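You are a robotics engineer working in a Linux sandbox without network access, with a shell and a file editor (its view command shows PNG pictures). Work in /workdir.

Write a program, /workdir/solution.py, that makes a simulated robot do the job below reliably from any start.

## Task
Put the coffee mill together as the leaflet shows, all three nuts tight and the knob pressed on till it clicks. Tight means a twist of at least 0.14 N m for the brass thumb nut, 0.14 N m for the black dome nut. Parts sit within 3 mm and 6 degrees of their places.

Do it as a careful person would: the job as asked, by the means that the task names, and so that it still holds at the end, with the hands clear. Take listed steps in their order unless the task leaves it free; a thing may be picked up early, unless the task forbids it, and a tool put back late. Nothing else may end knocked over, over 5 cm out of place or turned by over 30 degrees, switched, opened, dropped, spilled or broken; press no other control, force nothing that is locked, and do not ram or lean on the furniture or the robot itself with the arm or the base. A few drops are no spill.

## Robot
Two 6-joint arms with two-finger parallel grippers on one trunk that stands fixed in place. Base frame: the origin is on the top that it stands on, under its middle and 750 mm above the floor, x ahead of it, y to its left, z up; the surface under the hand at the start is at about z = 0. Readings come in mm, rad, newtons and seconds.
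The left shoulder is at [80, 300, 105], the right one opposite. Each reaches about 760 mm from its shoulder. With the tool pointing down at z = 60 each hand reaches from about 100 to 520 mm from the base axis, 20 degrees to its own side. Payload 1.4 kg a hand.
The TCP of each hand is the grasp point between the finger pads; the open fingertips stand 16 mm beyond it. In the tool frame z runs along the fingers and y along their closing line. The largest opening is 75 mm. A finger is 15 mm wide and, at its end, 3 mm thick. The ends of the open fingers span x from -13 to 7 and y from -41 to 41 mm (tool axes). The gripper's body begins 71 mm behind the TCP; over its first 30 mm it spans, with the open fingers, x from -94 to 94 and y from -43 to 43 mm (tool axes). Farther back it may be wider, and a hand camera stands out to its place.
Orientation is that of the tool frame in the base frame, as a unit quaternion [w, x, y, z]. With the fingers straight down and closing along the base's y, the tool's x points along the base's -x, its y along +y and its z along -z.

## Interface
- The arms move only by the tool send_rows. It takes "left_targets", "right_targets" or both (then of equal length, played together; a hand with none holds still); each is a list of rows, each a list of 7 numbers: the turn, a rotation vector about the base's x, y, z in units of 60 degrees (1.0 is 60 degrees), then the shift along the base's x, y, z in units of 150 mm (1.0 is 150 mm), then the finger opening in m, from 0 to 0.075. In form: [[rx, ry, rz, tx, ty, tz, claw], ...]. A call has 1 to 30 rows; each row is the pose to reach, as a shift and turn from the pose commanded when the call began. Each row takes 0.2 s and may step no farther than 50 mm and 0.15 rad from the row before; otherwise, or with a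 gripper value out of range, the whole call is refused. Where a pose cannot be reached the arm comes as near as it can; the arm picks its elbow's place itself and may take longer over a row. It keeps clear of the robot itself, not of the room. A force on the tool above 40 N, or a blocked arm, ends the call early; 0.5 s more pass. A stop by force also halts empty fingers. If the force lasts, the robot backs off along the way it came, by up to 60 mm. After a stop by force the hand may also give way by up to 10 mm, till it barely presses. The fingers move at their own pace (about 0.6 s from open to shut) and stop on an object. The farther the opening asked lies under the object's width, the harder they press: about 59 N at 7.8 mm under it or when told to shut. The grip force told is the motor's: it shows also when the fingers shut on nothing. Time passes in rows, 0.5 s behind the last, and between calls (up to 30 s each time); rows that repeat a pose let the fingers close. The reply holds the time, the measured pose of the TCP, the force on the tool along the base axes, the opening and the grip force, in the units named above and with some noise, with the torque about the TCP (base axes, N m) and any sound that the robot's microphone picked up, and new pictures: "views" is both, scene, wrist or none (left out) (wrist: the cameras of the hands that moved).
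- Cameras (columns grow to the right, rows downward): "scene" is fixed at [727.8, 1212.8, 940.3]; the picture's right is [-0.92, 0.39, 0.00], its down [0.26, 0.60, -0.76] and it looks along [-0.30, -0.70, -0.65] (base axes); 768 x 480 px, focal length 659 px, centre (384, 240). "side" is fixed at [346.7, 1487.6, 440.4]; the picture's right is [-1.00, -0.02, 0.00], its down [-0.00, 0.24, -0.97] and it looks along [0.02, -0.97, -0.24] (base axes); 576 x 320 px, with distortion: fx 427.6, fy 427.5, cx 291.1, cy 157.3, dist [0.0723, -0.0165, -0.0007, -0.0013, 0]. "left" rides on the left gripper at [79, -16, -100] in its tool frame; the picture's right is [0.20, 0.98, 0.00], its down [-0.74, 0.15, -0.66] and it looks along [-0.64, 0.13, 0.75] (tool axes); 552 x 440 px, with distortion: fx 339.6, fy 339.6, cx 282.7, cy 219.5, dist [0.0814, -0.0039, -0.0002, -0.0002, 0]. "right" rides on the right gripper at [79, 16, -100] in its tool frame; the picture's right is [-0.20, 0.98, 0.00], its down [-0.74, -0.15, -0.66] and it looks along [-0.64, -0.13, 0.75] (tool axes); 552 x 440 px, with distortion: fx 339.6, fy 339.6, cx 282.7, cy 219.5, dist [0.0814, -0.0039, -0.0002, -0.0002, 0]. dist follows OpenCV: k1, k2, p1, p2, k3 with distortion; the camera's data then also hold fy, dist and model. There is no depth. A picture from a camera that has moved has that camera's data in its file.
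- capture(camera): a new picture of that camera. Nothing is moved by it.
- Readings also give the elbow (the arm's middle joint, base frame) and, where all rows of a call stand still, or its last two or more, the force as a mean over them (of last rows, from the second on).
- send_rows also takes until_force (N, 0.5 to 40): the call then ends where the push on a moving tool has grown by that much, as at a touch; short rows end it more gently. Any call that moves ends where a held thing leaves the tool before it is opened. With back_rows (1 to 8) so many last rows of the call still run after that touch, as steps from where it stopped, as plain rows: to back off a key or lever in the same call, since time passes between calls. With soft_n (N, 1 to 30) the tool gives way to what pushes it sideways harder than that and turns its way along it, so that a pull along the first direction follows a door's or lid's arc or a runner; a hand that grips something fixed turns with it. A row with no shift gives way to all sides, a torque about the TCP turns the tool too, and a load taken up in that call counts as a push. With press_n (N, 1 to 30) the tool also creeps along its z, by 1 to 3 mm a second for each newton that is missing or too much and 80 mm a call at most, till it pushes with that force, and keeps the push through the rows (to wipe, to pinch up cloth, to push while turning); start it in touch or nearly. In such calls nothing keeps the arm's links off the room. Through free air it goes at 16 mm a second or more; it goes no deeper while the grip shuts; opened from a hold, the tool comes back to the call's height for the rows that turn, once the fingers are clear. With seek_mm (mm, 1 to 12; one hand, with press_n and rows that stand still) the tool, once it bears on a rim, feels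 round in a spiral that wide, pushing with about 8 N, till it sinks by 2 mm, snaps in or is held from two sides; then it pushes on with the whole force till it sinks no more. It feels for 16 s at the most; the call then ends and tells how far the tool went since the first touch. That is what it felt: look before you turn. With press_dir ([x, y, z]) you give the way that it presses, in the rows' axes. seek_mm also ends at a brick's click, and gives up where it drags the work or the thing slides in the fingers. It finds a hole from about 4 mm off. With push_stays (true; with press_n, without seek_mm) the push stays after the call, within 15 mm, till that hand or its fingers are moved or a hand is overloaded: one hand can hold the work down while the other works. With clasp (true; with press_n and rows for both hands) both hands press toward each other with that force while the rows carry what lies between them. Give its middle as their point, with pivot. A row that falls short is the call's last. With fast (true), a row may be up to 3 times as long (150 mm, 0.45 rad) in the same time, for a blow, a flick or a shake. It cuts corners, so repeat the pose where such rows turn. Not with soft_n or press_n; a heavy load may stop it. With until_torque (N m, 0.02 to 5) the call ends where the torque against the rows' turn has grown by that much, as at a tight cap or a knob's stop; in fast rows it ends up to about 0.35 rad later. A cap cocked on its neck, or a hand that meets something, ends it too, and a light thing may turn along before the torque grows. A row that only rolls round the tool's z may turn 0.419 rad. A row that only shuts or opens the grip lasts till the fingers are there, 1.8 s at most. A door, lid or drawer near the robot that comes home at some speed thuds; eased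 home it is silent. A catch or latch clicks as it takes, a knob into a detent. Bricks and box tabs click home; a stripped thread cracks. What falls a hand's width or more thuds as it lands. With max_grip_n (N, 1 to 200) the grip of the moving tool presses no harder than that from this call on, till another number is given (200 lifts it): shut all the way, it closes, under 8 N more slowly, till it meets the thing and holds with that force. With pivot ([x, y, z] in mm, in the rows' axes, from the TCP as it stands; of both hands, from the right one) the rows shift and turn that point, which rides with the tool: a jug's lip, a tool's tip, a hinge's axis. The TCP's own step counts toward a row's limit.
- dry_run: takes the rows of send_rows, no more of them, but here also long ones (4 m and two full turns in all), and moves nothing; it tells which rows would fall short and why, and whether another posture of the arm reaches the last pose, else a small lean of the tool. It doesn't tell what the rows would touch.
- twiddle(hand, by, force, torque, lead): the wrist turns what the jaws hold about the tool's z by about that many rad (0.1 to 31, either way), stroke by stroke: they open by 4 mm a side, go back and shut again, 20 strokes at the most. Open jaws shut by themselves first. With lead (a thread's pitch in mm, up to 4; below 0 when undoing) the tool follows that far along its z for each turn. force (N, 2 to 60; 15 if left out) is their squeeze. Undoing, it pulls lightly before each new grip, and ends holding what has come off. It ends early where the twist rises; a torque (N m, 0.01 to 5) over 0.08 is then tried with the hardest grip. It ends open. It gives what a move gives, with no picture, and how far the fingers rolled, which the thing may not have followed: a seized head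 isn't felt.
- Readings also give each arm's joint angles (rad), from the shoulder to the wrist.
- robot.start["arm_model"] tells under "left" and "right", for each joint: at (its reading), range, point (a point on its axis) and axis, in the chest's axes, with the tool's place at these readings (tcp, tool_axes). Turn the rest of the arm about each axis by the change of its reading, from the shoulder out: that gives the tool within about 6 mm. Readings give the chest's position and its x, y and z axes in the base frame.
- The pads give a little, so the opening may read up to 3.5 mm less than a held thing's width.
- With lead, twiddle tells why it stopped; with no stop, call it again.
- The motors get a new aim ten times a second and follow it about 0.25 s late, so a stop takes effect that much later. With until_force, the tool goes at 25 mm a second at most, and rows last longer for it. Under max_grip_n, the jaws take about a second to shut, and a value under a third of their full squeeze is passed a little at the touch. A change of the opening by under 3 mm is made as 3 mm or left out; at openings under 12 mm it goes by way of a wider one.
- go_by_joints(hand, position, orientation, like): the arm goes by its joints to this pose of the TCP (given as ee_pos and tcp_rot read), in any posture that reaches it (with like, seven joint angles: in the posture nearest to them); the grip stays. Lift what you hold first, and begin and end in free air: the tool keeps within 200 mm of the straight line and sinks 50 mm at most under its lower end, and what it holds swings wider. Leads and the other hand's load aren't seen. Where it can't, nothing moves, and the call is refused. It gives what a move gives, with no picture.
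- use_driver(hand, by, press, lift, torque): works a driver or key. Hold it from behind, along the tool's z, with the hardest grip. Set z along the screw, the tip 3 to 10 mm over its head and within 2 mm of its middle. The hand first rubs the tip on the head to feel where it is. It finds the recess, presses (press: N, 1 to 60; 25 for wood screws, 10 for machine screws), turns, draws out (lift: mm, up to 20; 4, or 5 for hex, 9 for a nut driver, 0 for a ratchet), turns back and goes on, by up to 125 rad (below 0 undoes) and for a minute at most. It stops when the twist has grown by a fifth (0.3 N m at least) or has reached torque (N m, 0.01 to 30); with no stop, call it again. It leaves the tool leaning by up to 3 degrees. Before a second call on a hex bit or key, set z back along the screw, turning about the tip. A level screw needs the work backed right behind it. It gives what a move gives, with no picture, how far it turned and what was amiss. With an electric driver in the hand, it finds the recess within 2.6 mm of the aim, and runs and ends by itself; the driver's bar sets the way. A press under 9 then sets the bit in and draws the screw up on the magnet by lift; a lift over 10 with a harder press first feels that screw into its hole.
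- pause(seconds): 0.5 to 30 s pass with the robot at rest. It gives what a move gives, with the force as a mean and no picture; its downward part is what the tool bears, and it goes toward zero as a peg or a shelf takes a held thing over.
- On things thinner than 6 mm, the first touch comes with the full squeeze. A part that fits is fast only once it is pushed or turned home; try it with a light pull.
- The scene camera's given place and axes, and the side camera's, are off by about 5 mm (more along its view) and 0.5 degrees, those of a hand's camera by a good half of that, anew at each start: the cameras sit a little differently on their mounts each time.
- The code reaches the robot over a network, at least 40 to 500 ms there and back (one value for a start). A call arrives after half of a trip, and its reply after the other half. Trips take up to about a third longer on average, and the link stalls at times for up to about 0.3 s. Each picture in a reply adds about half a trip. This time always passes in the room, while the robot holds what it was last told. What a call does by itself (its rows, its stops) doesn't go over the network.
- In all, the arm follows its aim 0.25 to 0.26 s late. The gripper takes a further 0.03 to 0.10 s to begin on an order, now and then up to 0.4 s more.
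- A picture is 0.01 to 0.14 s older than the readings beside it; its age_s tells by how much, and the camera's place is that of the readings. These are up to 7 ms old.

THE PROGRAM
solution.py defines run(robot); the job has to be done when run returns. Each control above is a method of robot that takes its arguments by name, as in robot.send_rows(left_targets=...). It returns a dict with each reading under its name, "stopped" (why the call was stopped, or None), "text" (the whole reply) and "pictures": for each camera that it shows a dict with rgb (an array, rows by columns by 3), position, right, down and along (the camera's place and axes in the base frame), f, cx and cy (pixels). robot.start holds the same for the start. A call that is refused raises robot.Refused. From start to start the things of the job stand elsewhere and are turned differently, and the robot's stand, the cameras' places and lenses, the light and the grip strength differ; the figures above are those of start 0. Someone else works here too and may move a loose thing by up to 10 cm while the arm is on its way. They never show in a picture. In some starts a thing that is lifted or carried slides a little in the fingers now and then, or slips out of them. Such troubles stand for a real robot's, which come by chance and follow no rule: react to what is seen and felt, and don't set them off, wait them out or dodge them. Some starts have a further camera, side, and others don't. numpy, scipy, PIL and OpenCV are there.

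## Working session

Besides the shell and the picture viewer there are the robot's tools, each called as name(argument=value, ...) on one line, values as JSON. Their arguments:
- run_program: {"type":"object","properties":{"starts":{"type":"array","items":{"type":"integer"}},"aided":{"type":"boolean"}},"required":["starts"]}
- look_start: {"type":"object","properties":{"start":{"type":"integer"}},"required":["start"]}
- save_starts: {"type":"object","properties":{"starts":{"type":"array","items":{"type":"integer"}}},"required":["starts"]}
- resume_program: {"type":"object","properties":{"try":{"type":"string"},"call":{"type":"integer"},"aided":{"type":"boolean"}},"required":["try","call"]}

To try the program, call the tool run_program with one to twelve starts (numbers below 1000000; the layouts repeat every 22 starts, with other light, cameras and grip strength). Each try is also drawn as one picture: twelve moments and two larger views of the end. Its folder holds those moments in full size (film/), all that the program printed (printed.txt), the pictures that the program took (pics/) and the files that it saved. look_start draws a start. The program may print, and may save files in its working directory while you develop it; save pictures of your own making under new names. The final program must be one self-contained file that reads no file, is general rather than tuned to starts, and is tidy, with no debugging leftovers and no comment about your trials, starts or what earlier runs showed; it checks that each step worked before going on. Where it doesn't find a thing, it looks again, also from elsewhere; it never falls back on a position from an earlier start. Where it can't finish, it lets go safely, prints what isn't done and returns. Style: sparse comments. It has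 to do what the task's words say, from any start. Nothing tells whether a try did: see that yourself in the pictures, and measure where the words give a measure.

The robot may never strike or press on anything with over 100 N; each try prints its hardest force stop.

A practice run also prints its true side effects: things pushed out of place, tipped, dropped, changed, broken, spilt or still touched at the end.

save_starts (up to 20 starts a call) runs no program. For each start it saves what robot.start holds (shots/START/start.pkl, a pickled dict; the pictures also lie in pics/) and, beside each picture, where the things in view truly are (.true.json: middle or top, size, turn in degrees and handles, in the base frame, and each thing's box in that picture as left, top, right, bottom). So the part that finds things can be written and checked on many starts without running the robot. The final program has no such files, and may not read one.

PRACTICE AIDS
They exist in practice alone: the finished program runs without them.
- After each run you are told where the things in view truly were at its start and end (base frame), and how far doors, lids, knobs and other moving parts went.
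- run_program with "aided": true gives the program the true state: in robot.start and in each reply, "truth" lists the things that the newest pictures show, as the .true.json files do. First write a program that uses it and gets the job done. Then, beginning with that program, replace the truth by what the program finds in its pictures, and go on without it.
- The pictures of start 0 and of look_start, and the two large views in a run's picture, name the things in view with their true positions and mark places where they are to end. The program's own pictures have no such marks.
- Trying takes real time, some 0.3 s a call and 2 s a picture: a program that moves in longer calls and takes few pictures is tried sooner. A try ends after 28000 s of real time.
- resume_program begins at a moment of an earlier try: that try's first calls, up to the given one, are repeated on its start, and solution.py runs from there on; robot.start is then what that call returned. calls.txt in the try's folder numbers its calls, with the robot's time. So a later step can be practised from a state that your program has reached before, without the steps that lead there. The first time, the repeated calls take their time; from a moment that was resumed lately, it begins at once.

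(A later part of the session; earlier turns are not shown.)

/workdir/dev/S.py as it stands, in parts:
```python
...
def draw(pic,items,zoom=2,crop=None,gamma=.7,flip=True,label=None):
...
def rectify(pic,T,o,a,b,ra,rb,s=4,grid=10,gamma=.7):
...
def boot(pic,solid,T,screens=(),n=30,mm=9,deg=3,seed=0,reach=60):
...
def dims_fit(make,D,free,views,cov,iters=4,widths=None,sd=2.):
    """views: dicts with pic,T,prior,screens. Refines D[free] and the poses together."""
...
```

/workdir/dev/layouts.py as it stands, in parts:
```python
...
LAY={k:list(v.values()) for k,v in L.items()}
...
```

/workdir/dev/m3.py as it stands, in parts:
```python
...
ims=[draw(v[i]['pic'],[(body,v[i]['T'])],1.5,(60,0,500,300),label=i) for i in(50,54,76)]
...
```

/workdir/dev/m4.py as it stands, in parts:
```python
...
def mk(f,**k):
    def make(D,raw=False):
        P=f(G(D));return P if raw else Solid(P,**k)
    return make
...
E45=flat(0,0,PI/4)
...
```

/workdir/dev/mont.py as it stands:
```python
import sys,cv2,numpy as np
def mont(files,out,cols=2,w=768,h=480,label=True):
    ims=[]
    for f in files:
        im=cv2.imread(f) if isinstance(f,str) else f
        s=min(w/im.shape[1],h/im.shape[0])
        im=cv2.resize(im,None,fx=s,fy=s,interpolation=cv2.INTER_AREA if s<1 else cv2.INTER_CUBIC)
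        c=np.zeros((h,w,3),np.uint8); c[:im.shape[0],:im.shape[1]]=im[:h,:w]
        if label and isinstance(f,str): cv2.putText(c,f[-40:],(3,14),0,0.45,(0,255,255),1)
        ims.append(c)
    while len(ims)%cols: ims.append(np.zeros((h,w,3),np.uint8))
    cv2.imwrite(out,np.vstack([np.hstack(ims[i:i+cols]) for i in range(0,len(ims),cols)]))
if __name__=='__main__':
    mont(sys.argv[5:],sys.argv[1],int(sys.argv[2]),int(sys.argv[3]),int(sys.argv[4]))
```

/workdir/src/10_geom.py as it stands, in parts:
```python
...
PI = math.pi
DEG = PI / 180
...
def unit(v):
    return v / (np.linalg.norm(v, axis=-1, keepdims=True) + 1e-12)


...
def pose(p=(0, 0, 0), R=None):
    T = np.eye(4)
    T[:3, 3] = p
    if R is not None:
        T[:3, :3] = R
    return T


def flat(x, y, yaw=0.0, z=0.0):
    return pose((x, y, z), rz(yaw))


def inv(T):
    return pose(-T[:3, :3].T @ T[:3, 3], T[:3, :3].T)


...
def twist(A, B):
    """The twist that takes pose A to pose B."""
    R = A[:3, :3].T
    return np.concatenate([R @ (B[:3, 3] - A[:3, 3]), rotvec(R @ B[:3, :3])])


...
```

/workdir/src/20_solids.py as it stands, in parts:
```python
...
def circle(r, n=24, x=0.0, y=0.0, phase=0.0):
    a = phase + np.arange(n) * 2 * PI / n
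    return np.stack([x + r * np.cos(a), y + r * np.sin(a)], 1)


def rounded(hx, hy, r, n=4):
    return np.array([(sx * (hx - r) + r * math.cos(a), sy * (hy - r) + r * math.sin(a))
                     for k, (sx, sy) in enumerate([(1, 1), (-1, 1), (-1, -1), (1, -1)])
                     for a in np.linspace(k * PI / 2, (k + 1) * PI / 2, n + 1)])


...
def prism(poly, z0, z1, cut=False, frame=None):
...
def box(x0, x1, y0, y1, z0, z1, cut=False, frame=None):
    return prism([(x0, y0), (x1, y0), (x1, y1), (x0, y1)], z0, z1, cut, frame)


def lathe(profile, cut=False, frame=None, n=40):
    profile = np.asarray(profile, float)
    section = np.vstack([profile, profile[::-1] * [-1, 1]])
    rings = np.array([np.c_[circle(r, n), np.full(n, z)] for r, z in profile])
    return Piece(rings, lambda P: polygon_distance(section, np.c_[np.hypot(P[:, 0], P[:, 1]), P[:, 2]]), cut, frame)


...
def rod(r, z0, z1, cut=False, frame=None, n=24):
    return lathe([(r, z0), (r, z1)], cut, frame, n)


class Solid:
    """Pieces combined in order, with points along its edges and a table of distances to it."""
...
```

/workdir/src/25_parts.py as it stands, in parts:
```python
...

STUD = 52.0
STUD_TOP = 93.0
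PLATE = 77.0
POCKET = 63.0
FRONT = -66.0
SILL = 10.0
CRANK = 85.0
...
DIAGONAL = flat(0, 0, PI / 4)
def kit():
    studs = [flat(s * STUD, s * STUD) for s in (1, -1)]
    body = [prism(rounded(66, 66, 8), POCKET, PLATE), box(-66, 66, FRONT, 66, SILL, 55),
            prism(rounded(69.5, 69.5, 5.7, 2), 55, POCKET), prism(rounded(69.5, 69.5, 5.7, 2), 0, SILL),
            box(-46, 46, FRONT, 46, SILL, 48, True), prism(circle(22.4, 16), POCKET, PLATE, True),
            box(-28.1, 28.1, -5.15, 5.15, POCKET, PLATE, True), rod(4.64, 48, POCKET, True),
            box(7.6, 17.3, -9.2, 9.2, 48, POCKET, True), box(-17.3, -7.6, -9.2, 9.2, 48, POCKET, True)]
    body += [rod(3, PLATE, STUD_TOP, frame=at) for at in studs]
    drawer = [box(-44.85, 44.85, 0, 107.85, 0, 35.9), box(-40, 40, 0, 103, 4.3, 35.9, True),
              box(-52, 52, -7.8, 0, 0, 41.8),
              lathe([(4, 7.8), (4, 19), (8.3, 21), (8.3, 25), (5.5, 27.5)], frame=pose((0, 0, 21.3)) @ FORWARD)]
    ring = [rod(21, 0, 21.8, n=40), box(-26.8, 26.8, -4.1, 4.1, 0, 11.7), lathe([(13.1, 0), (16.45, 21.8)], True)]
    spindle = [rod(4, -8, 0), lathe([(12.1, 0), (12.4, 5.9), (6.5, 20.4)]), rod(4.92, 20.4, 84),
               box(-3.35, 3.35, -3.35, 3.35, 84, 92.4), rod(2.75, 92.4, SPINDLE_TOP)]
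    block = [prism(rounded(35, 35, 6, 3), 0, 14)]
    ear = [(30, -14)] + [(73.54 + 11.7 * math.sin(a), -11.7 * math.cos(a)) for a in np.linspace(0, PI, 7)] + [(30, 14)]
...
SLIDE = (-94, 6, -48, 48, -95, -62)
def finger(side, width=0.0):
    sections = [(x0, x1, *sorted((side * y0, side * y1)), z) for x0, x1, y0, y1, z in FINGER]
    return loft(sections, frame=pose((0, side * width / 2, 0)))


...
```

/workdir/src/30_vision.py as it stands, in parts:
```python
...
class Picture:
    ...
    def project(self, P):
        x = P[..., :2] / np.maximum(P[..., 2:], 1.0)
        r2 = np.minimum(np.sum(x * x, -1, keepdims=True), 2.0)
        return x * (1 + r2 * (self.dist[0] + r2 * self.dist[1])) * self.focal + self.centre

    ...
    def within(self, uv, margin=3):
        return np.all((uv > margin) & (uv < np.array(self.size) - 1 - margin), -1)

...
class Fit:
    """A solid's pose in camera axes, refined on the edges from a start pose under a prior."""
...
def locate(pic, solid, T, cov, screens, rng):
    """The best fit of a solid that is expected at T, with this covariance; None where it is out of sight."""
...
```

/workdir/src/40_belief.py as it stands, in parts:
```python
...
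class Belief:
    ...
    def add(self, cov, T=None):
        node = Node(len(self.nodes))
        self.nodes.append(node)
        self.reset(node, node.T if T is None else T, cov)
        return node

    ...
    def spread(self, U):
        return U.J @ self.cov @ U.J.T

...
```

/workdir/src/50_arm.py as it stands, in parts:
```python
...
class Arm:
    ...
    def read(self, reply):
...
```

View /workdir/view/a.png

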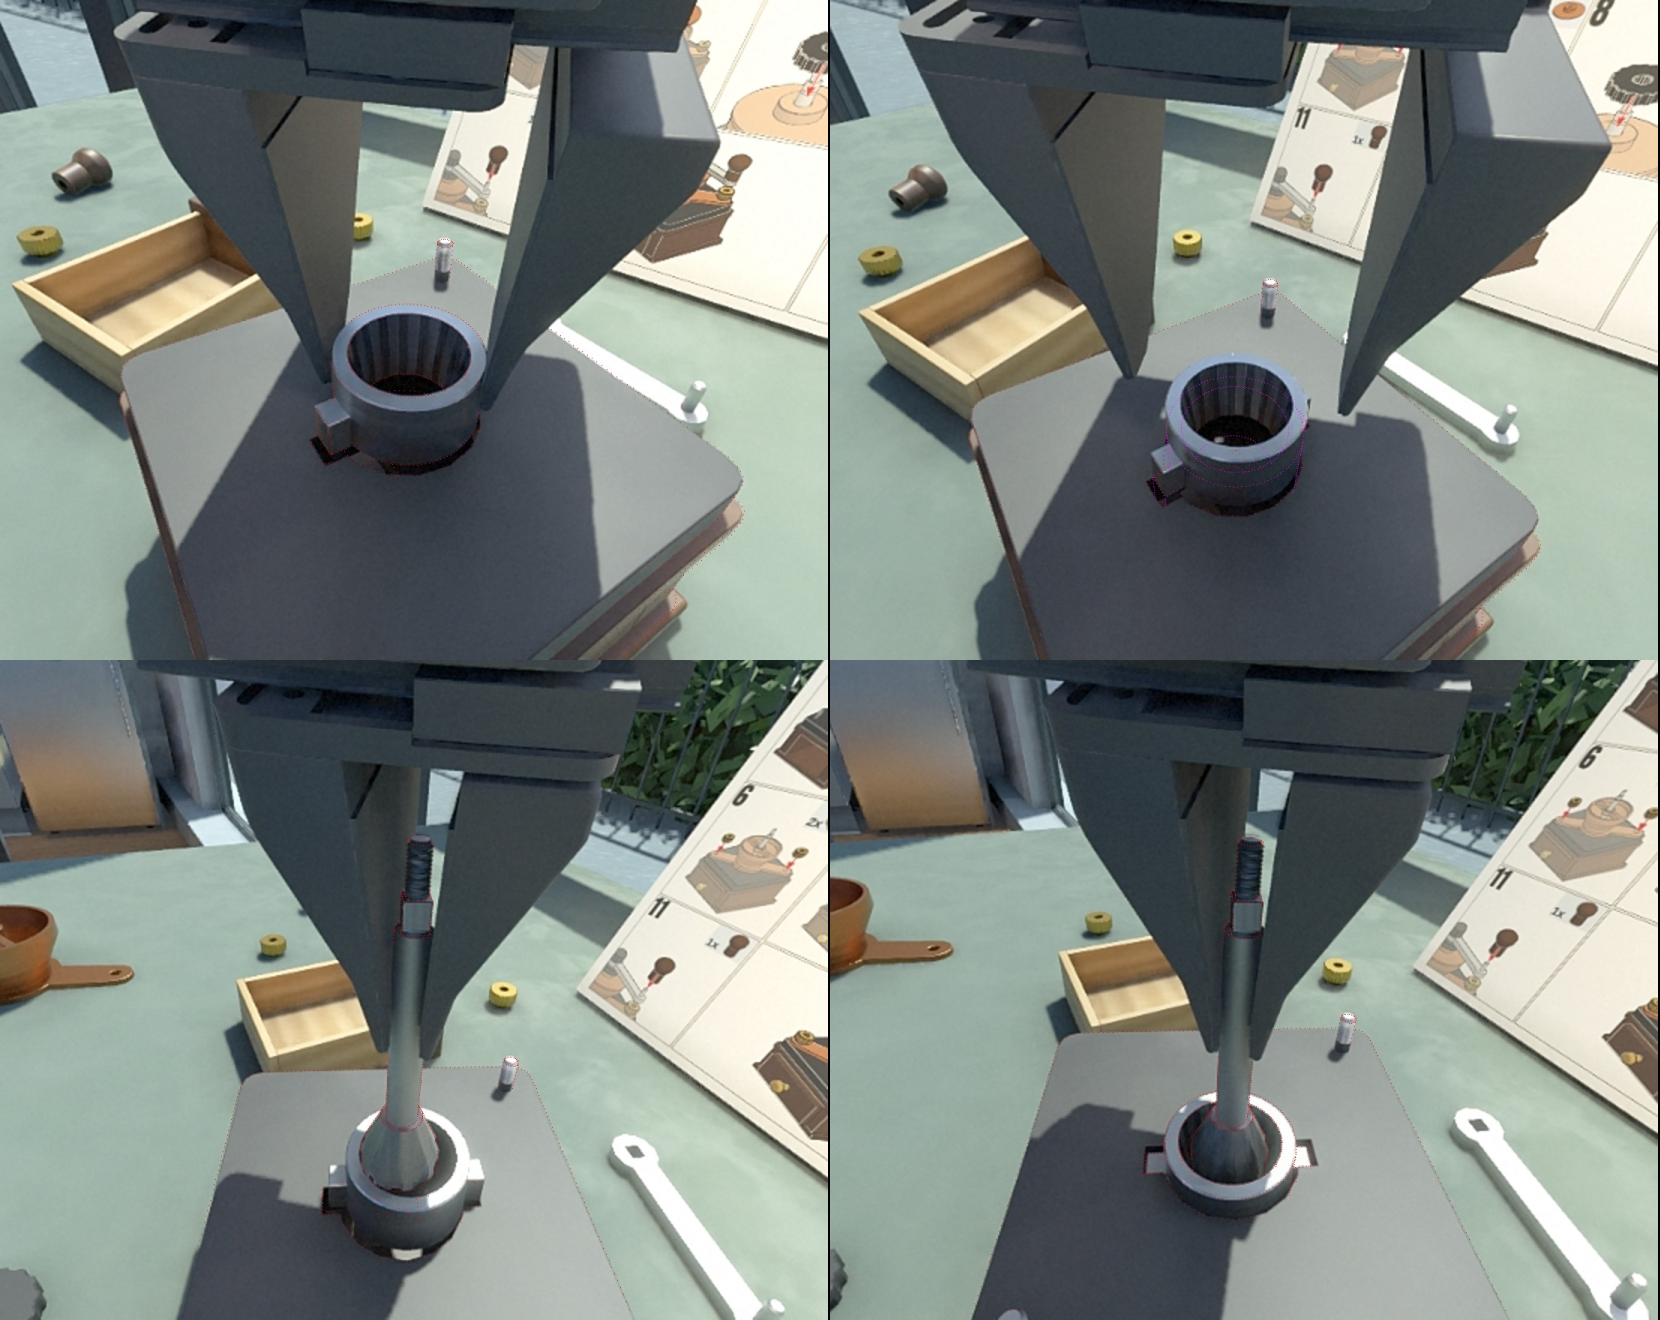

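```bash
cd /workdir/dev && cat m3.py m4.py | cut -c1-400; cat > m7.py <<'E'
from S import *
V=pickle.load(open('../runs/012_start11/views.pkl','rb'))
K=kit();ims=[]
for d,T,cov,tool,cam in V:
    pic=Picture(d);f=Fit(pic,K['body'],T,T,cov+spread(.5,.3));print(f.score,twist(T,f.T)*[1,1,1,57,57,57],inv(T)[:3,3])
    ims.append(draw(pic,[(K['body'],f.T)],800,20,gamma=.45))
mont(ims[:4],'../view/a.png',2,800,640)
E
python m7.py
```

```text
from S import *
L=pickle.load(open('../runs/008_start11/log.pkl','rb'))
D=dict(h=66,r=8,z0=65,z1=77,pr=22.4,nx=28.1,ny=5.15,s=52,sr=3,sz=93,br=4.7,w0=7.7,w1=17,wy=8.7,c=70,cz=57,w=67,pz=8,cr=3,zb=0)
def make(D,raw=False):
    g=type('o',(),D)
    P=[prism(rounded(g.h,g.h,g.r),g.z0,g.z1),box(-g.w,g.w,-g.w,g.w,g.pz,g.cz),prism(rounded(g.c,g.c,g.cr,2),g.cz,g.z0),prism(rounded(g.c,g.c,g.cr,2),g.zb,g.pz),
       prism(circle(g.pr,16),g.z0,g.z1,True),box(-g.nx,g.nx,-g.ny,g.ny,g.z0,g.z1,True),rod(g.sr,g.z1,g.sz,frame=flat(g.s,g.s)),rod(g.sr,g.z1,g.sz,frame=flat(-g.s,-g.s)),
       rod(g.br,55,g.z0,True),box(g.w0,g.w1,-g.wy,g.wy,55,g.z0,True),box(-g.w1,-g.w0,-g.wy,g.wy,55,g.z0,True)]
    return P if raw else Solid(P,2,1.5)
body=make(D)
B=flat(225,406,158*DEG);V=[];old=pickle.load(open('m2.pkl','rb'))
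for i,T in old.items():
    pic=Picture(L[i]['r']['pictures']['left']);T=T@pose((0,0,2))
    if i in(50,54): T=boot(pic,body,T,n=80,mm=6,deg=3).T
    V.append(dict(i=i,pic=pic,T=T,prior=T))
body=dims_fit(make,D,[k for k in D if k not in('s','z1')],V,spread(8,5),5)
pickle.dump({v['i']:(v['T'],v['fit'].info) for v in V},open('m3.pkl','wb'))
v={v['i']:v for v in V}
ims=[draw(v[i]['pic'],[(body,v[i]['T'])],1.5,(60,0,500,300),label=i) for i in(50,54,76)]
mont(ims,'../view/a.png',3,660,450)
from S import *
L=pickle.load(open('../runs/008_start11/log.pkl','rb'))
def G(D): return type('o',(),D)
def mk(f,**k):
    def make(D,raw=False):
        P=f(G(D));return P if raw else Solid(P,**k)
    return make
SIDE=pose(R=rx(PI/2))
M={}
M['ring']=(dict(R=21,h=22,a=16,b=12,lx=26.5,ly=3.75,lh=12),lambda g:[rod(g.R,0,g.h,n=40),box(-g.lx,g.lx,-g.ly,g.ly,0,g.lh),lathe([(g.b,0),(g.a,g.h)],True)],['R'],range(2,13,2),flat(304,54,105*DEG))
M['spindle']=(dict(r0=10,z1=18,r1=12.3,z2=35,r2=7,r=5,z3=98,s=4,z4=107,t=3,z5=119,bh=35,br=5,bz=14),lambda g:[prism(rounded(g.bh,g.bh,g.br,3),0,g.bz,frame=flat(0,0,BY)),lathe([(g.r0,g.bz),(g.r1,g.z1),(g.r2,g.z2)]),rod(g.r,g.z2,g.z3),box(-g.s,g.s,-g.s,g.s,g.z3,g.z4),rod(g.t,g.z4,g.z5)],['bh','bz'],range(15,22,2),flat(263,193,-121*DEG))
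BY=0
M['dome']=(dict(R=10.7,h=12,r1=9.5,z1=16,r2=6,z2=19,z3=20),lambda g:[lathe([(g.R,0),(g.R,g.h),(g.r1,g.z1),(g.r2,g.z2),(.5,g.z3)])],['z3'],range(24,35,2),flat(411,129))
M['crank']=(dict(R=12,t=8,L=84,r=10,w=7.5,s=4.5,p=3,h=24),lambda g:[rod(g.R,0,g.t,n=14),rod(g.r,0,g.t,frame=flat(g.L,0),n=14),box(0,g.L,-g.w,g.w,0,g.t),rod(g.p,g.t,g.h,frame=flat(g.L,0)),box(-g.s,g.s,-g.s,g.s,0,g.t,True)],['L'],(37,41,43,45,47),flat(370,376,-106*DEG)@pose((-41,0,0)))
M['nut']=(dict(R=10.7,z=5,h=15,r=7,b=3.5),lambda g:[rod(g.r,0,g.z),rod(g.R,g.z,g.h),rod(g.b,0,g.h,True)],['h'],range(83,94,2),flat(405,570))
M['drawer']=(dict(w=46,y1=68,y0=-42,h=36,t=5,f=4,pw=52,py=-50,ph=42,pz=0,kz=21,kr=8,k0=-60,k1=-68,sr=4),lambda g:[box(-g.w,g.w,g.y0,g.y1,0,g.h),box(-g.w+g.t,g.w-g.t,g.y0,g.y1-g.t,g.f,g.h,True),box(-g.pw,g.pw,g.py,g.y0,g.pz,g.ph),rod(g.sr,-g.py,-g.k0,frame=pose((0,0,g.kz))@SIDE),lathe([(g.kr*.7,-g.k0),(g.kr,-g.k0+2),(g.kr,-g.k1-2),(g.kr*.7,-g.k1)],frame=pose((0,0,g.kz))@SIDE)],['pw','y1'],range(96,
M['knob']=(dict(r0=10,r1=9.5,z1=18,r2=14.5,z2=28,r3=12,z3=35,r4=6,z4=39.3,h=40,b=3.5),lambda g:[lathe([(g.r0,0),(g.r1,g.z1),(g.r2,g.z2),(g.r3,g.z3),(g.r4,g.z4),(.5,g.h)]),rod(g.b,0,16,True)],['h'],range(109,120,2),None)
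M['wheel']=(dict(R=19.5,h=10,b=5.5),lambda g:[rod(g.R,0,g.h,n=40),rod(g.b,0,g.h,True)],['h'],range(122,133,2),flat(80,472))
E45=flat(0,0,PI/4)
M['hopper']=(dict(fr=33,ft=5,e=73.54,er=11.5,eb=3.8,r0=27,r1=39,z1=38,h=46,ri=36.5,rb=17,hr=9,hb=5.8,hz=38,bw=2.5,bz=40,ht=46),lambda g:[rod(g.fr,0,g.ft,n=20),box(-g.e,g.e,-g.er,g.er,0,g.ft,frame=E45)]+[rod(g.er,0,g.ft,frame=E45@flat(s*g.e,0)) for s in(1,-1)]+[rod(g.eb,0,g.ft,True,frame=E45@flat(s*g.e,0)) for s in(1,-1)]+[lathe([(g.r0,g.ft),(g.r1,g.z1),(g.r1,g.h)]),lathe([(g.rb,0),(g.ri,g.z1),(g.r
if __name__=='__main__':
  ims=[]
  for name in sys.argv[1:]:
    D,f,fix,idx,W=M[name];make=mk(f,spacing=1.2 if name not in('drawer','hopper') else 2);sol=make(D);V=[]
    Ws=[W] if W is not None else [flat(334,792,a*PI/6,13)@pose(R=ry(81*DEG))@pose((0,0,-20)) for a in range(12)]
    if name=='crank': Ws.append(flat(370,376,74*DEG)@pose((-41,0,0)))
    if name=='hopper': Ws.append(W@flat(0,0,PI/2))
    if len(Ws)>1:
        sc=[sum(boot(p,sol,inv(p.given)@w,n=6).score for p in [Picture(L[i]['r']['pictures']['left']) for i in idx[:5:2]]) for w in Ws];print(np.array(sc));W=Ws[np.argmax(sc)]
    for i in idx:
        pic=Picture(L[i]['r']['pictures']['left']);T=boot(pic,sol,inv(pic.given)@W,n=40).T;V.append(dict(i=i,pic=pic,T=T,prior=T))
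    print(name);sol=dims_fit(make,D,[k for k in D if k not in fix],V,spread(8,3),6)
    pickle.dump((D,{v['i']:(v['T'],v['fit'].info) for v in V}),open(f'm4_{name}.pkl','wb'))
    ims+=[draw(v['pic'],[(sol,v['T'])],300,12,label=v['i']) for v in V]+[np.zeros((9,9,3),'uint8')]*(6-len(V))
  mont(ims,'../view/a.png',6,300,300)
0.5749200889924831 [-3.12  1.62 -3.78  0.04  0.55  0.16] [  66.33 -127.46  220.3 ]
0.6468449031977138 [-4.4   2.1  -3.68  0.08  0.18 -0.18] [ 141.61 -115.3   205.41]
0.6459505895463341 [ 0.53  1.46 -1.44  0.38 -0.03 -0.33] [-121.47  -64.4   225.35]
0.6378233785921595 [-2.76  0.13 -1.31  0.28 -0.35 -0.6 ] [228.74  37.78 155.54]
0.5127552286445972 [-3.05 -2.75 -1.82  0.11 -0.12 -0.12] [168.92 153.89 173.7 ]
0.6664928904087043 [ 0.08 -3.54 -0.63  0.05 -0.7  -0.08] [  8.39 232.32 157.18]
0.6698968346668001 [ 1.1  -3.58 -1.97 -0.19 -0.14 -0.25] [-126.74  195.13  155.93]
0.6566195535293063 [ 1.92 -0.82 -2.45  0.46 -0.04 -0.12] [-189.37   72.14  181.03]
```

View /workdir/view/a.png

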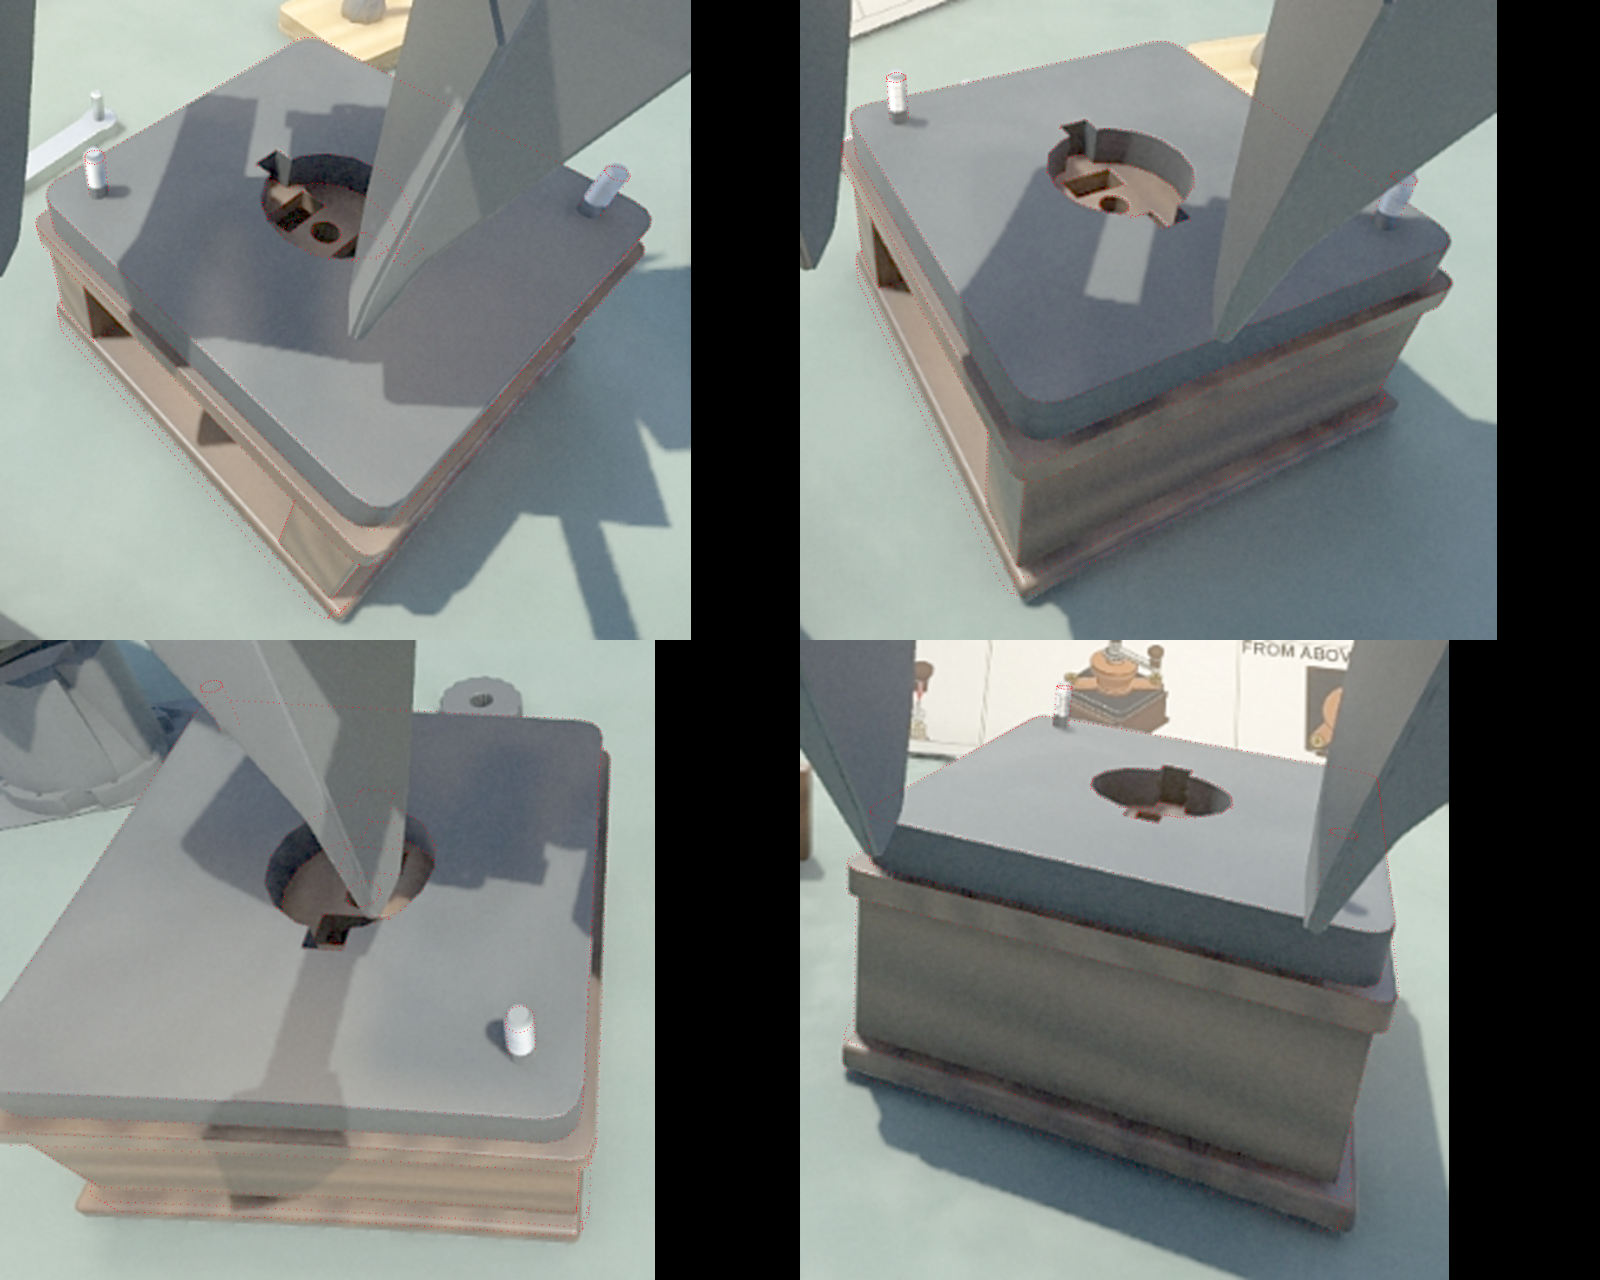

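```bash
cd /workdir/dev && cat > m7.py <<'E'
from S import *
V0=pickle.load(open('../runs/012_start11/views.pkl','rb'))
fing=[Solid([finger(s)],2) for s in (1,-1)];slide=Solid([box(*SLIDE)],8,4)
D=dict(h=65,r=8,z0=62,z1=76,pr=22.1,nx=27.7,ny=5.1,s=51.3,sr=3,sz=93,br=4.6,w0=7.5,w1=17,wy=9,c=68,cz=54,w=65,pz=8,cr=4,zb=0,p=70,pf=65,ow=46,oz=46,nz=81,nr=2.4,prr=3,sill=8)
def make(D,raw=False):
    g=type('o',(),D)
    P=[prism(rounded(g.h,g.h,g.r),g.z0,g.z1),box(-g.w,g.w,-g.w,g.w,g.pz,g.cz),prism(rounded(g.c,g.c,g.cr,2),g.cz,g.z0),prism(rounded(g.p,(g.p+g.pf)/2,g.prr,2)+(0,(g.p-g.pf)/2),g.zb,g.pz),
       box(-g.ow,g.ow,-g.w,46,g.pz,g.oz,True),
       prism(circle(g.pr,16),g.z0,g.z1,True),box(-g.nx,g.nx,-g.ny,g.ny,g.z0,g.z1,True)]+[rod(r,a,b,frame=flat(s*g.s,s*g.s)) for s in (1,-1) for r,a,b in((g.nr,g.z1,g.nz),(g.sr,g.nz,g.sz))]+[
       rod(g.br,g.oz,g.z0,True),box(g.w0,g.w1,-g.wy,g.wy,g.oz,g.z0,True),box(-g.w1,-g.w0,-g.wy,g.wy,g.oz,g.z0,True)]
    return P if raw else Solid(P,2,1.5)
body=make(D);V=[]
for d,T,cov,tool,cam in V0:
    pic=Picture(d);tl=inv(cam)@tool;scr=[(f,tl@pose((0,s*37.5,0)),1.) for f,s in zip(fing,(1,-1))]+[(slide,tl,1.)]
    f=locate(pic,body,T,cov+spread(1,.4),scr,np.random.default_rng(0));print(f.score,twist(T,f.T)*[1,1,1,57,57,57])
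    V.append(dict(pic=pic,T=f.T,prior=T,screens=scr,cov=cov+spread(3,1)))
body=dims_fit(make,D,[k for k in D if k not in('z1','zb','sill')],V,None,6)
for v in V: print(twist(v['prior'],v['T'])*[1,1,1,57,57,57])
ims=[draw(v['pic'],[(body,v['T'],v['screens'])],800,20,gamma=.45) for v in V]
mont([ims[i] for i in(0,2,3,5)],'../view/a.png',2,800,640)
E
python m7.py
```

```text
0.8045615140843657 [-1.85 -0.44 -0.79  0.07 -0.03 -0.35]
0.761558770989744 [-1.08 -0.47 -0.12 -0.09 -0.21 -0.23]
0.755101250376818 [-1.47  0.4   1.98  0.42 -0.03 -0.44]
0.7498230443931586 [-0.76  0.06  0.48 -0.03 -0.12  0.09]
0.4914583230665995 [-0.38 -0.59  0.55  0.08 -0.15 -0.09]
0.7470944132252023 [ 0.09  0.03  1.63  0.04 -0.73 -0.39]
0.6988607364324224 [ 0.28 -1.27 -0.07 -0.28 -0.53 -0.23]
0.6920687945209784 [ 0.23 -0.62 -0.27 -0.09 -0.32 -0.36]
h=65.26(0.07) r=8.19(0.17) z0=62.04(0.04) pr=21.95(0.05) nx=27.66(0.13) ny=4.87(0.11) s=51.45(0.06) sr=2.60(0.04) sz=93.12(0.11) br=4.48(0.12) w0=7.51(0.12) w1=16.81(0.17) wy=9.09(0.15) c=68.33(0.07) cz=54.31(0.05) w=65.09(0.06) pz=8.93(0.05) cr=4.78(0.13) p=70.00(0.08) pf=65.24(0.09) ow=46.34(0.15) oz=44.93(0.18) nz=80.89(2.00) nr=2.96(0.08) prr=0.56(0.27)
scores [0.8  0.75 0.79 0.73 0.47 0.72 0.73 0.71]
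[-1.81 -0.36 -0.99 -0.07 -0.26 -0.41]
[-2.25 -0.16 -0.68 -0.18  0.19 -0.19]
[-1.56  0.48  1.59  0.35  0.23 -0.42]
[-0.25  0.32  0.56  0.08 -0.22 -0.35]
[-0.7  -0.87  0.37  0.13 -0.14 -0.25]
[-0.18 -0.14  1.48  0.05 -0.67 -0.63]
[ 0.12 -1.3  -0.11 -0.24 -0.39 -0.23]
[-0.01 -0.59 -0.24  0.   -0.22 -0.35]
```

View /workdir/view/a.png

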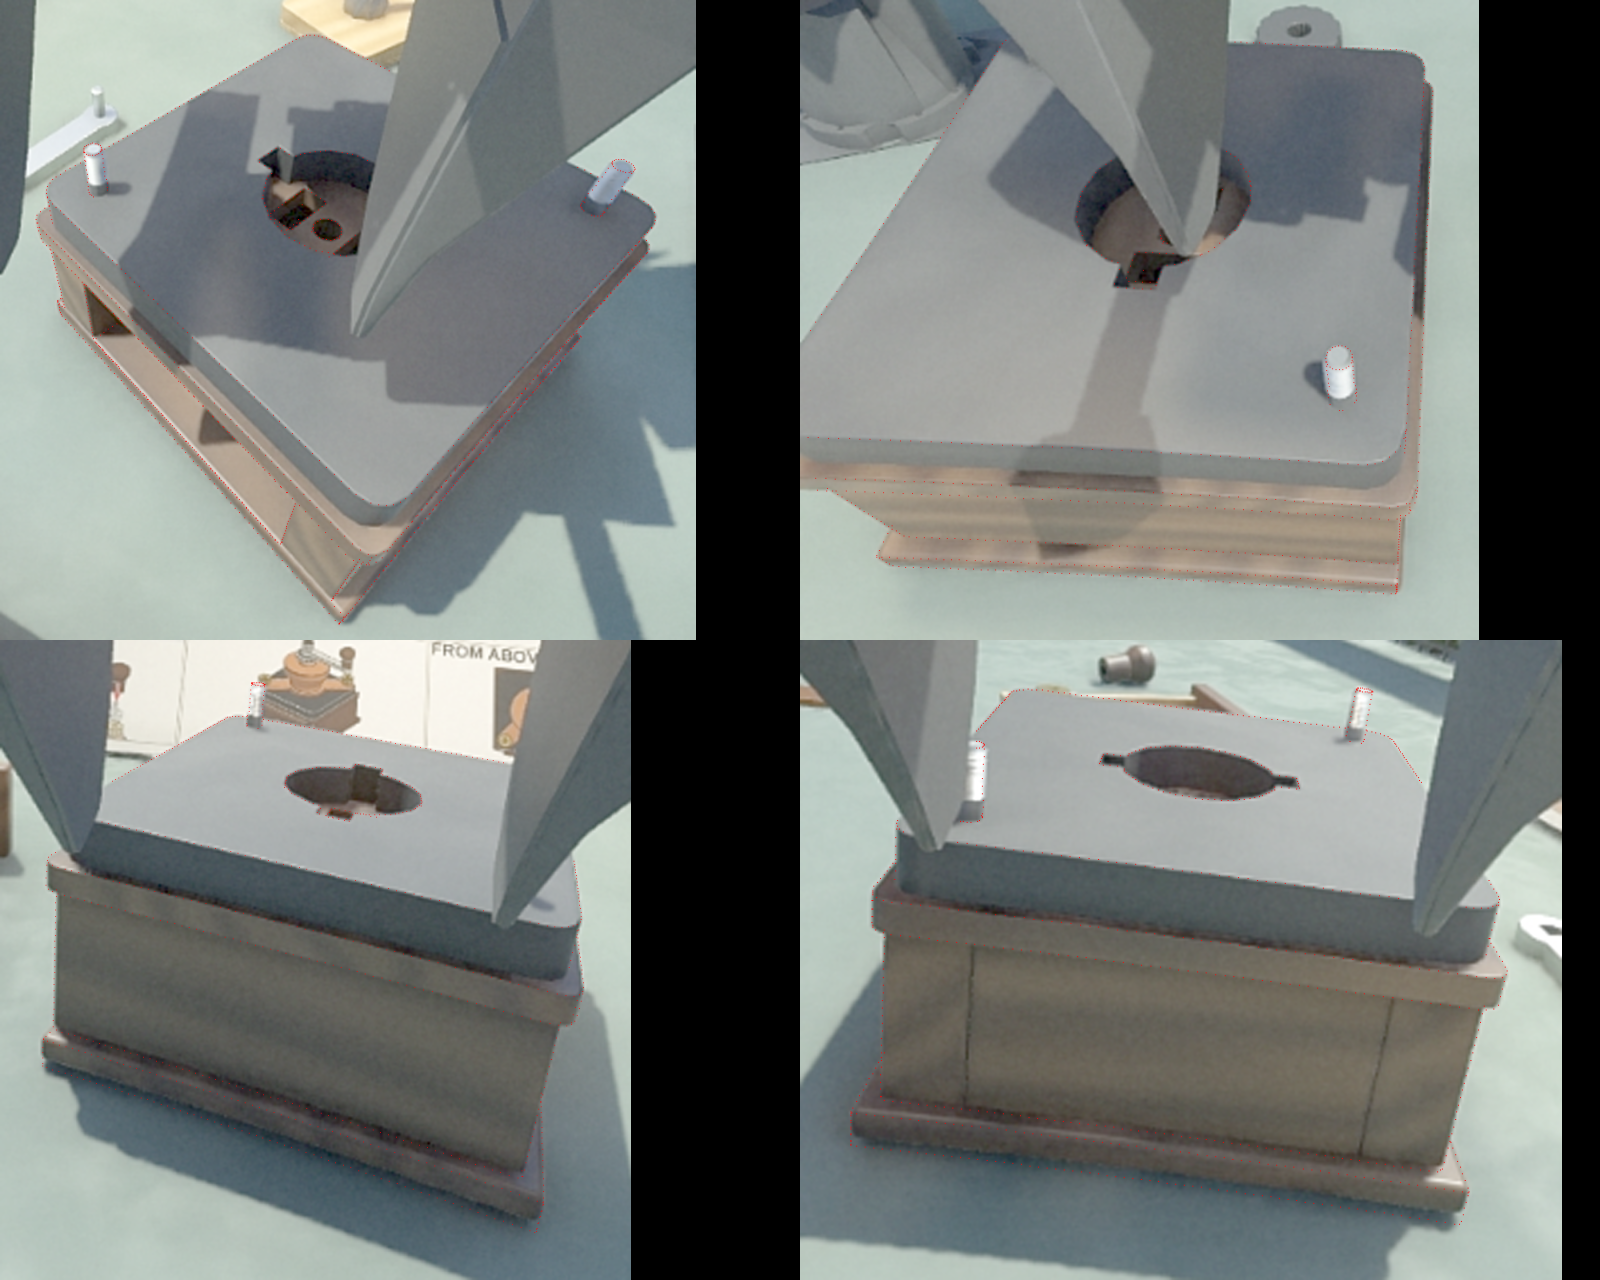

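```bash
cd /workdir/dev && cat >> m7.py <<'E'
ims=[rectify(V[i]['pic'],V[i]['T'],(0,-65,0),(1,0,0),(0,0,1),(-75,75),(-5,65),5,5,.5) for i in(0,1,2)]
L=pickle.load(open('../runs/010_start20/log.pkl','rb'))
for i,e in enumerate(L):
  if e['tag']=='S front':
    pic=Picture(e['r']['pictures']['left']);f=boot(pic,body,inv(pic.given)@flat(315,393,-85*DEG),n=50);print(i,f.score,inv(f.T)[:3,3])
    ims+=[rectify(pic,f.T,(0,-65,0),(1,0,0),(0,0,1),(-75,75),(-5,65),5,5,.5)]
mont(ims[:6],'../view/a.png',2,750,350)
E
python m7.py | tail -4; python - <<'E'
import layouts,collections
S=collections.defaultdict(set)
for k,v in layouts.LAY.items():
    for t in v: S[t['name']].add(tuple(t['size']))
for k,v in S.items(): print(k,v)
E
```

```text
[-0.7  -0.87  0.37  0.13 -0.14 -0.25]
[-0.18 -0.14  1.48  0.05 -0.67 -0.63]
[ 0.12 -1.3  -0.11 -0.24 -0.39 -0.23]
[-0.01 -0.59 -0.24  0.   -0.22 -0.35]
coffee mill body {(140.0, 138.0, 93.0)}
grounds drawer {(104.0, 136.0, 42.0)}
burr spindle {(25.0, 25.0, 113.0)}
copper hopper {(127.0, 127.0, 46.0)}
hopper lid {(82.0, 82.0, 14.0)}
grind wheel {(40.0, 40.0, 10.0)}
steel crank {(106.0, 24.0, 24.0)}
brass thumb nut {(22.0, 22.0, 15.0)}
black dome nut {(22.0, 22.0, 20.0)}
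crank knob {(29.0, 29.0, 40.0)}
spindle block {(70.0, 70.0, 14.0)}
leaflet {(420.0, 193.0, 265.0)}
ring burr {(53.0, 42.0, 22.0)}
ring shelf {(133.0, 119.0, 12.0)}
wooden pillar {(18.0, 18.0, 100.0)}
```

View /workdir/view/a.png

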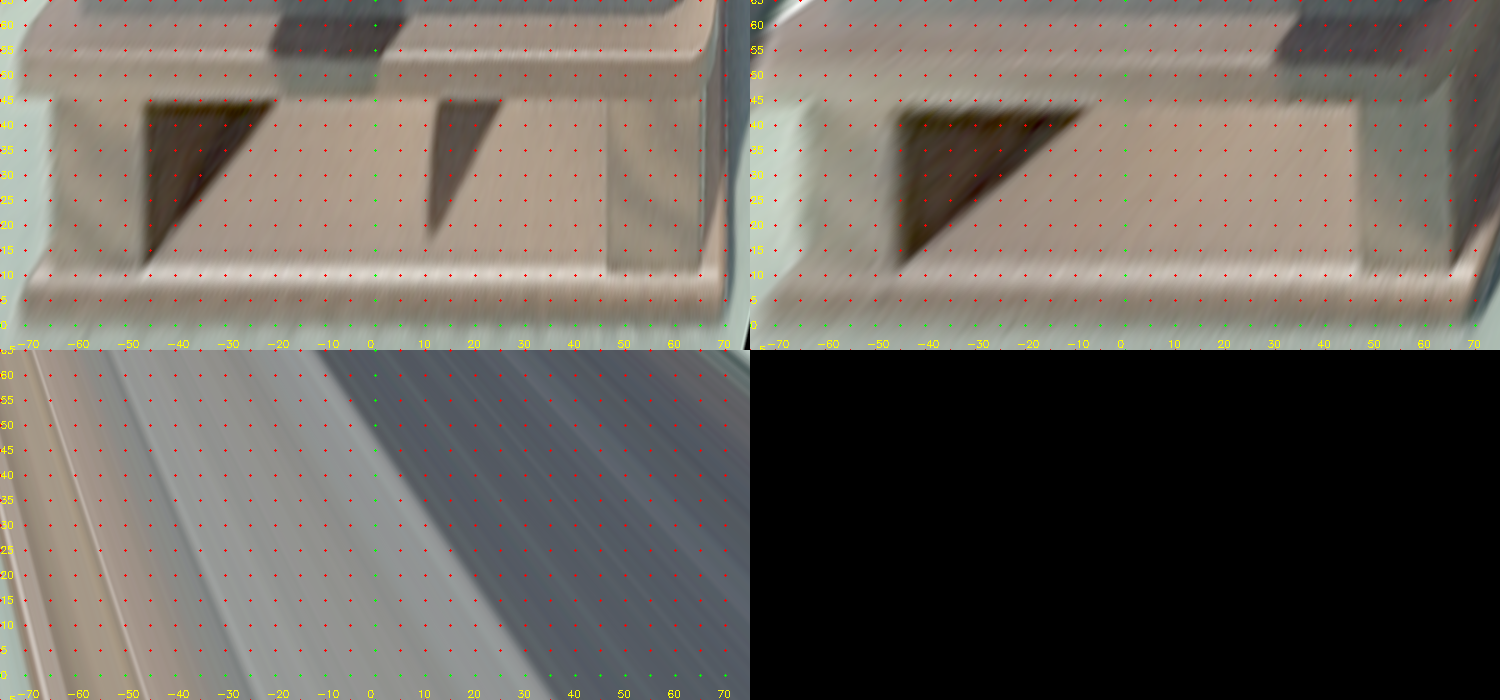

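```bash
cd /workdir/dev && python - <<'E'
import re
p='../src/25_parts.py';s=open(p).read()
s=s.replace('STUD = 52.0','STUD = 51.3').replace('PLATE = 77.0','PLATE = 76.0').replace('POCKET = 63.0','POCKET = 62.0').replace('FRONT = -66.0','FRONT = -65.0')
a=s.index('    body = [prism');b=s.index('    body += ')
s=s[:a]+'''    body = [prism(rounded(65.1, 65.1, 8.1), POCKET, PLATE), box(-65, 65, FRONT, 65, SILL, 54.2),
            prism(rounded(68.1, 68.1, 4.7, 2), 54.2, POCKET), box(-69.9, 69.9, FRONT, 69.9, 0, SILL),
            box(-46.2, 46.2, FRONT, 46, SILL, 48, True), prism(circle(21.9, 16), POCKET, PLATE, True),
            box(-27.6, 27.6, -4.85, 4.85, POCKET, PLATE, True), rod(4.5, 48, POCKET, True),
            box(7.5, 16.8, -9.1, 9.1, 48, POCKET, True), box(-16.8, -7.5, -9.1, 9.1, 48, POCKET, True)]
'''+s[b:]
s=s.replace('rod(3, PLATE, STUD_TOP','rod(2.7, PLATE, STUD_TOP').replace('SILL = 10.0','SILL = 9.5')
open(p,'w').write(s)
E
cat > m8.py <<'E'
from S import *
import layouts
K=kit();ims=[]
for s in range(40):
    st=pickle.load(open(f'../shots/{s}/start.pkl','rb'));b=[t for t in layouts.LAY[s%22] if t['name']=='coffee mill body'][0]
    B=flat(*b['centre'][:2],b['yaw']*DEG)@pose((0,-1,0))
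    for c in st['pictures']:
        pic=Picture(st['pictures'][c]);T=inv(pic.given)@B;e=inv(T)[:3,3];d=unit(e)
        if d[1]<-.6 and d[2]<.5 and pic.within(pic.project(T[:3,3])) and T[2,3]>50:
            f=boot(pic,K['body'],T,n=10,mm=5,deg=1,reach=15 if c in('side','scene') else 50);print(s,c,e,f.score)
            ims.append(rectify(pic,f.T,(0,-65,0),(1,0,0),(0,0,1),(-75,75),(-5,80),3,10,.5))
mont(ims[:12],'../view/a.png',4,450,260)
E
python m8.py
```

```text
3 side [-973.81 -875.72  582.8 ] 0.48135813675712485
13 side [  239.85 -1032.19   452.2 ] 0.6010733098245263
18 side [  -53.1  -1596.23   808.9 ] 0.6305588534144997
19 side [-711.1  -729.49  366.8 ] 0.6192556874043859
22 side [ -476.79 -1234.6    406.5 ] 0.5530812248456112
30 side [ 296.31 -810.96  396.4 ] 0.6080997864178316
32 side [-964.99 -920.73  584.8 ] 0.5149277376994004
```

View /workdir/view/a.png

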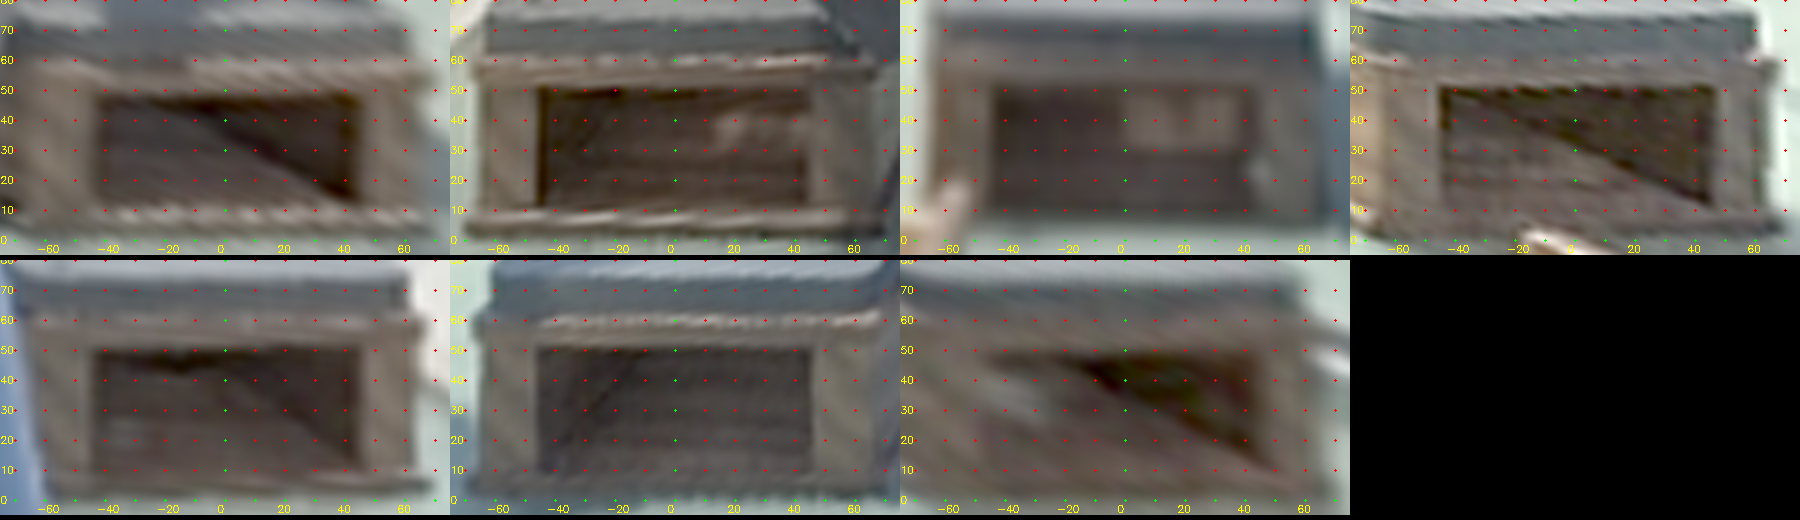

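```bash
cd /workdir/dev && sed -i 's/box(-46.2, 46.2, FRONT, 46, SILL, 48, True)/box(-46.2, 46.2, FRONT, 46, SILL, 54.2, True)/; s/rod(4.5, 48, POCKET, True)/rod(4.5, 54.2, POCKET, True)/; s/9.1, 48, POCKET/9.1, 54.2, POCKET/g' ../src/25_parts.py && cat > m9.py <<'E'
from m4 import *
D=dict(fr=33.8,ft=4.3,e=72.55,er=11.5,ew=13.8,eb=3.85,r0=25.4,r1=40.2,z1=35.8,h=45.6,ri=37.1,rb=18,hr=9.5,hb=5.7,hz=36.2,bw=2.4,bz=37.6,ht=45.6,bt=45.6)
def f(g):
    ear=[(30,-g.ew)]+[(g.e+g.er*math.sin(a),-g.er*math.cos(a)) for a in np.linspace(0,PI,7)]+[(30,g.ew)]
    return [rod(g.fr,0,g.ft,n=20),prism(np.vstack([ear,np.negative(ear)]),0,g.ft,frame=DIAGONAL),lathe([(g.r0,g.ft),(g.r1,g.z1),(g.r1,g.h)]),lathe([(g.rb,0),(g.ri,g.z1),(g.ri,g.h)],True),
      box(-37.8,37.8,-g.bw,g.bw,g.bz,g.h),rod(g.hr,g.hz,g.h),rod(g.hb,g.hz,g.h,True)]+[rod(g.eb,0,g.ft,True,frame=E45@flat(s*g.e,0)) for s in(1,-1)]
make=mk(f,spacing=1.6);_,old=pickle.load(open('m4_hopper.pkl','rb'));V=[]
for i,(T,_) in old.items():
    T=pose(T[:3,3]*.9865,T[:3,:3]);V.append(dict(i=i,pic=Picture(L[i]['r']['pictures']['left']),T=T,prior=T))
sol=dims_fit(make,D,[k for k in D if k not in('e','ht','bt')],V,spread(5,2),6)
mont([draw(v['pic'],[(sol,v['T'])],600,12,label=v['i']) for v in V],'../view/a.png',3,600,500)
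E
python m9.py
```

```text
fr=33.71(0.06) ft=4.58(0.05) er=12.23(0.05) ew=14.27(0.05) eb=3.84(0.05) r0=22.82(0.10) r1=40.10(0.04) z1=35.87(0.10) h=45.75(0.07) ri=36.93(0.04) rb=18.05(0.06) hr=9.37(0.04) hb=5.71(0.04) hz=36.49(0.11) bw=2.22(0.03) bz=37.80(0.09)
scores [0.69 0.7  0.81 0.71 0.8  0.72]
```

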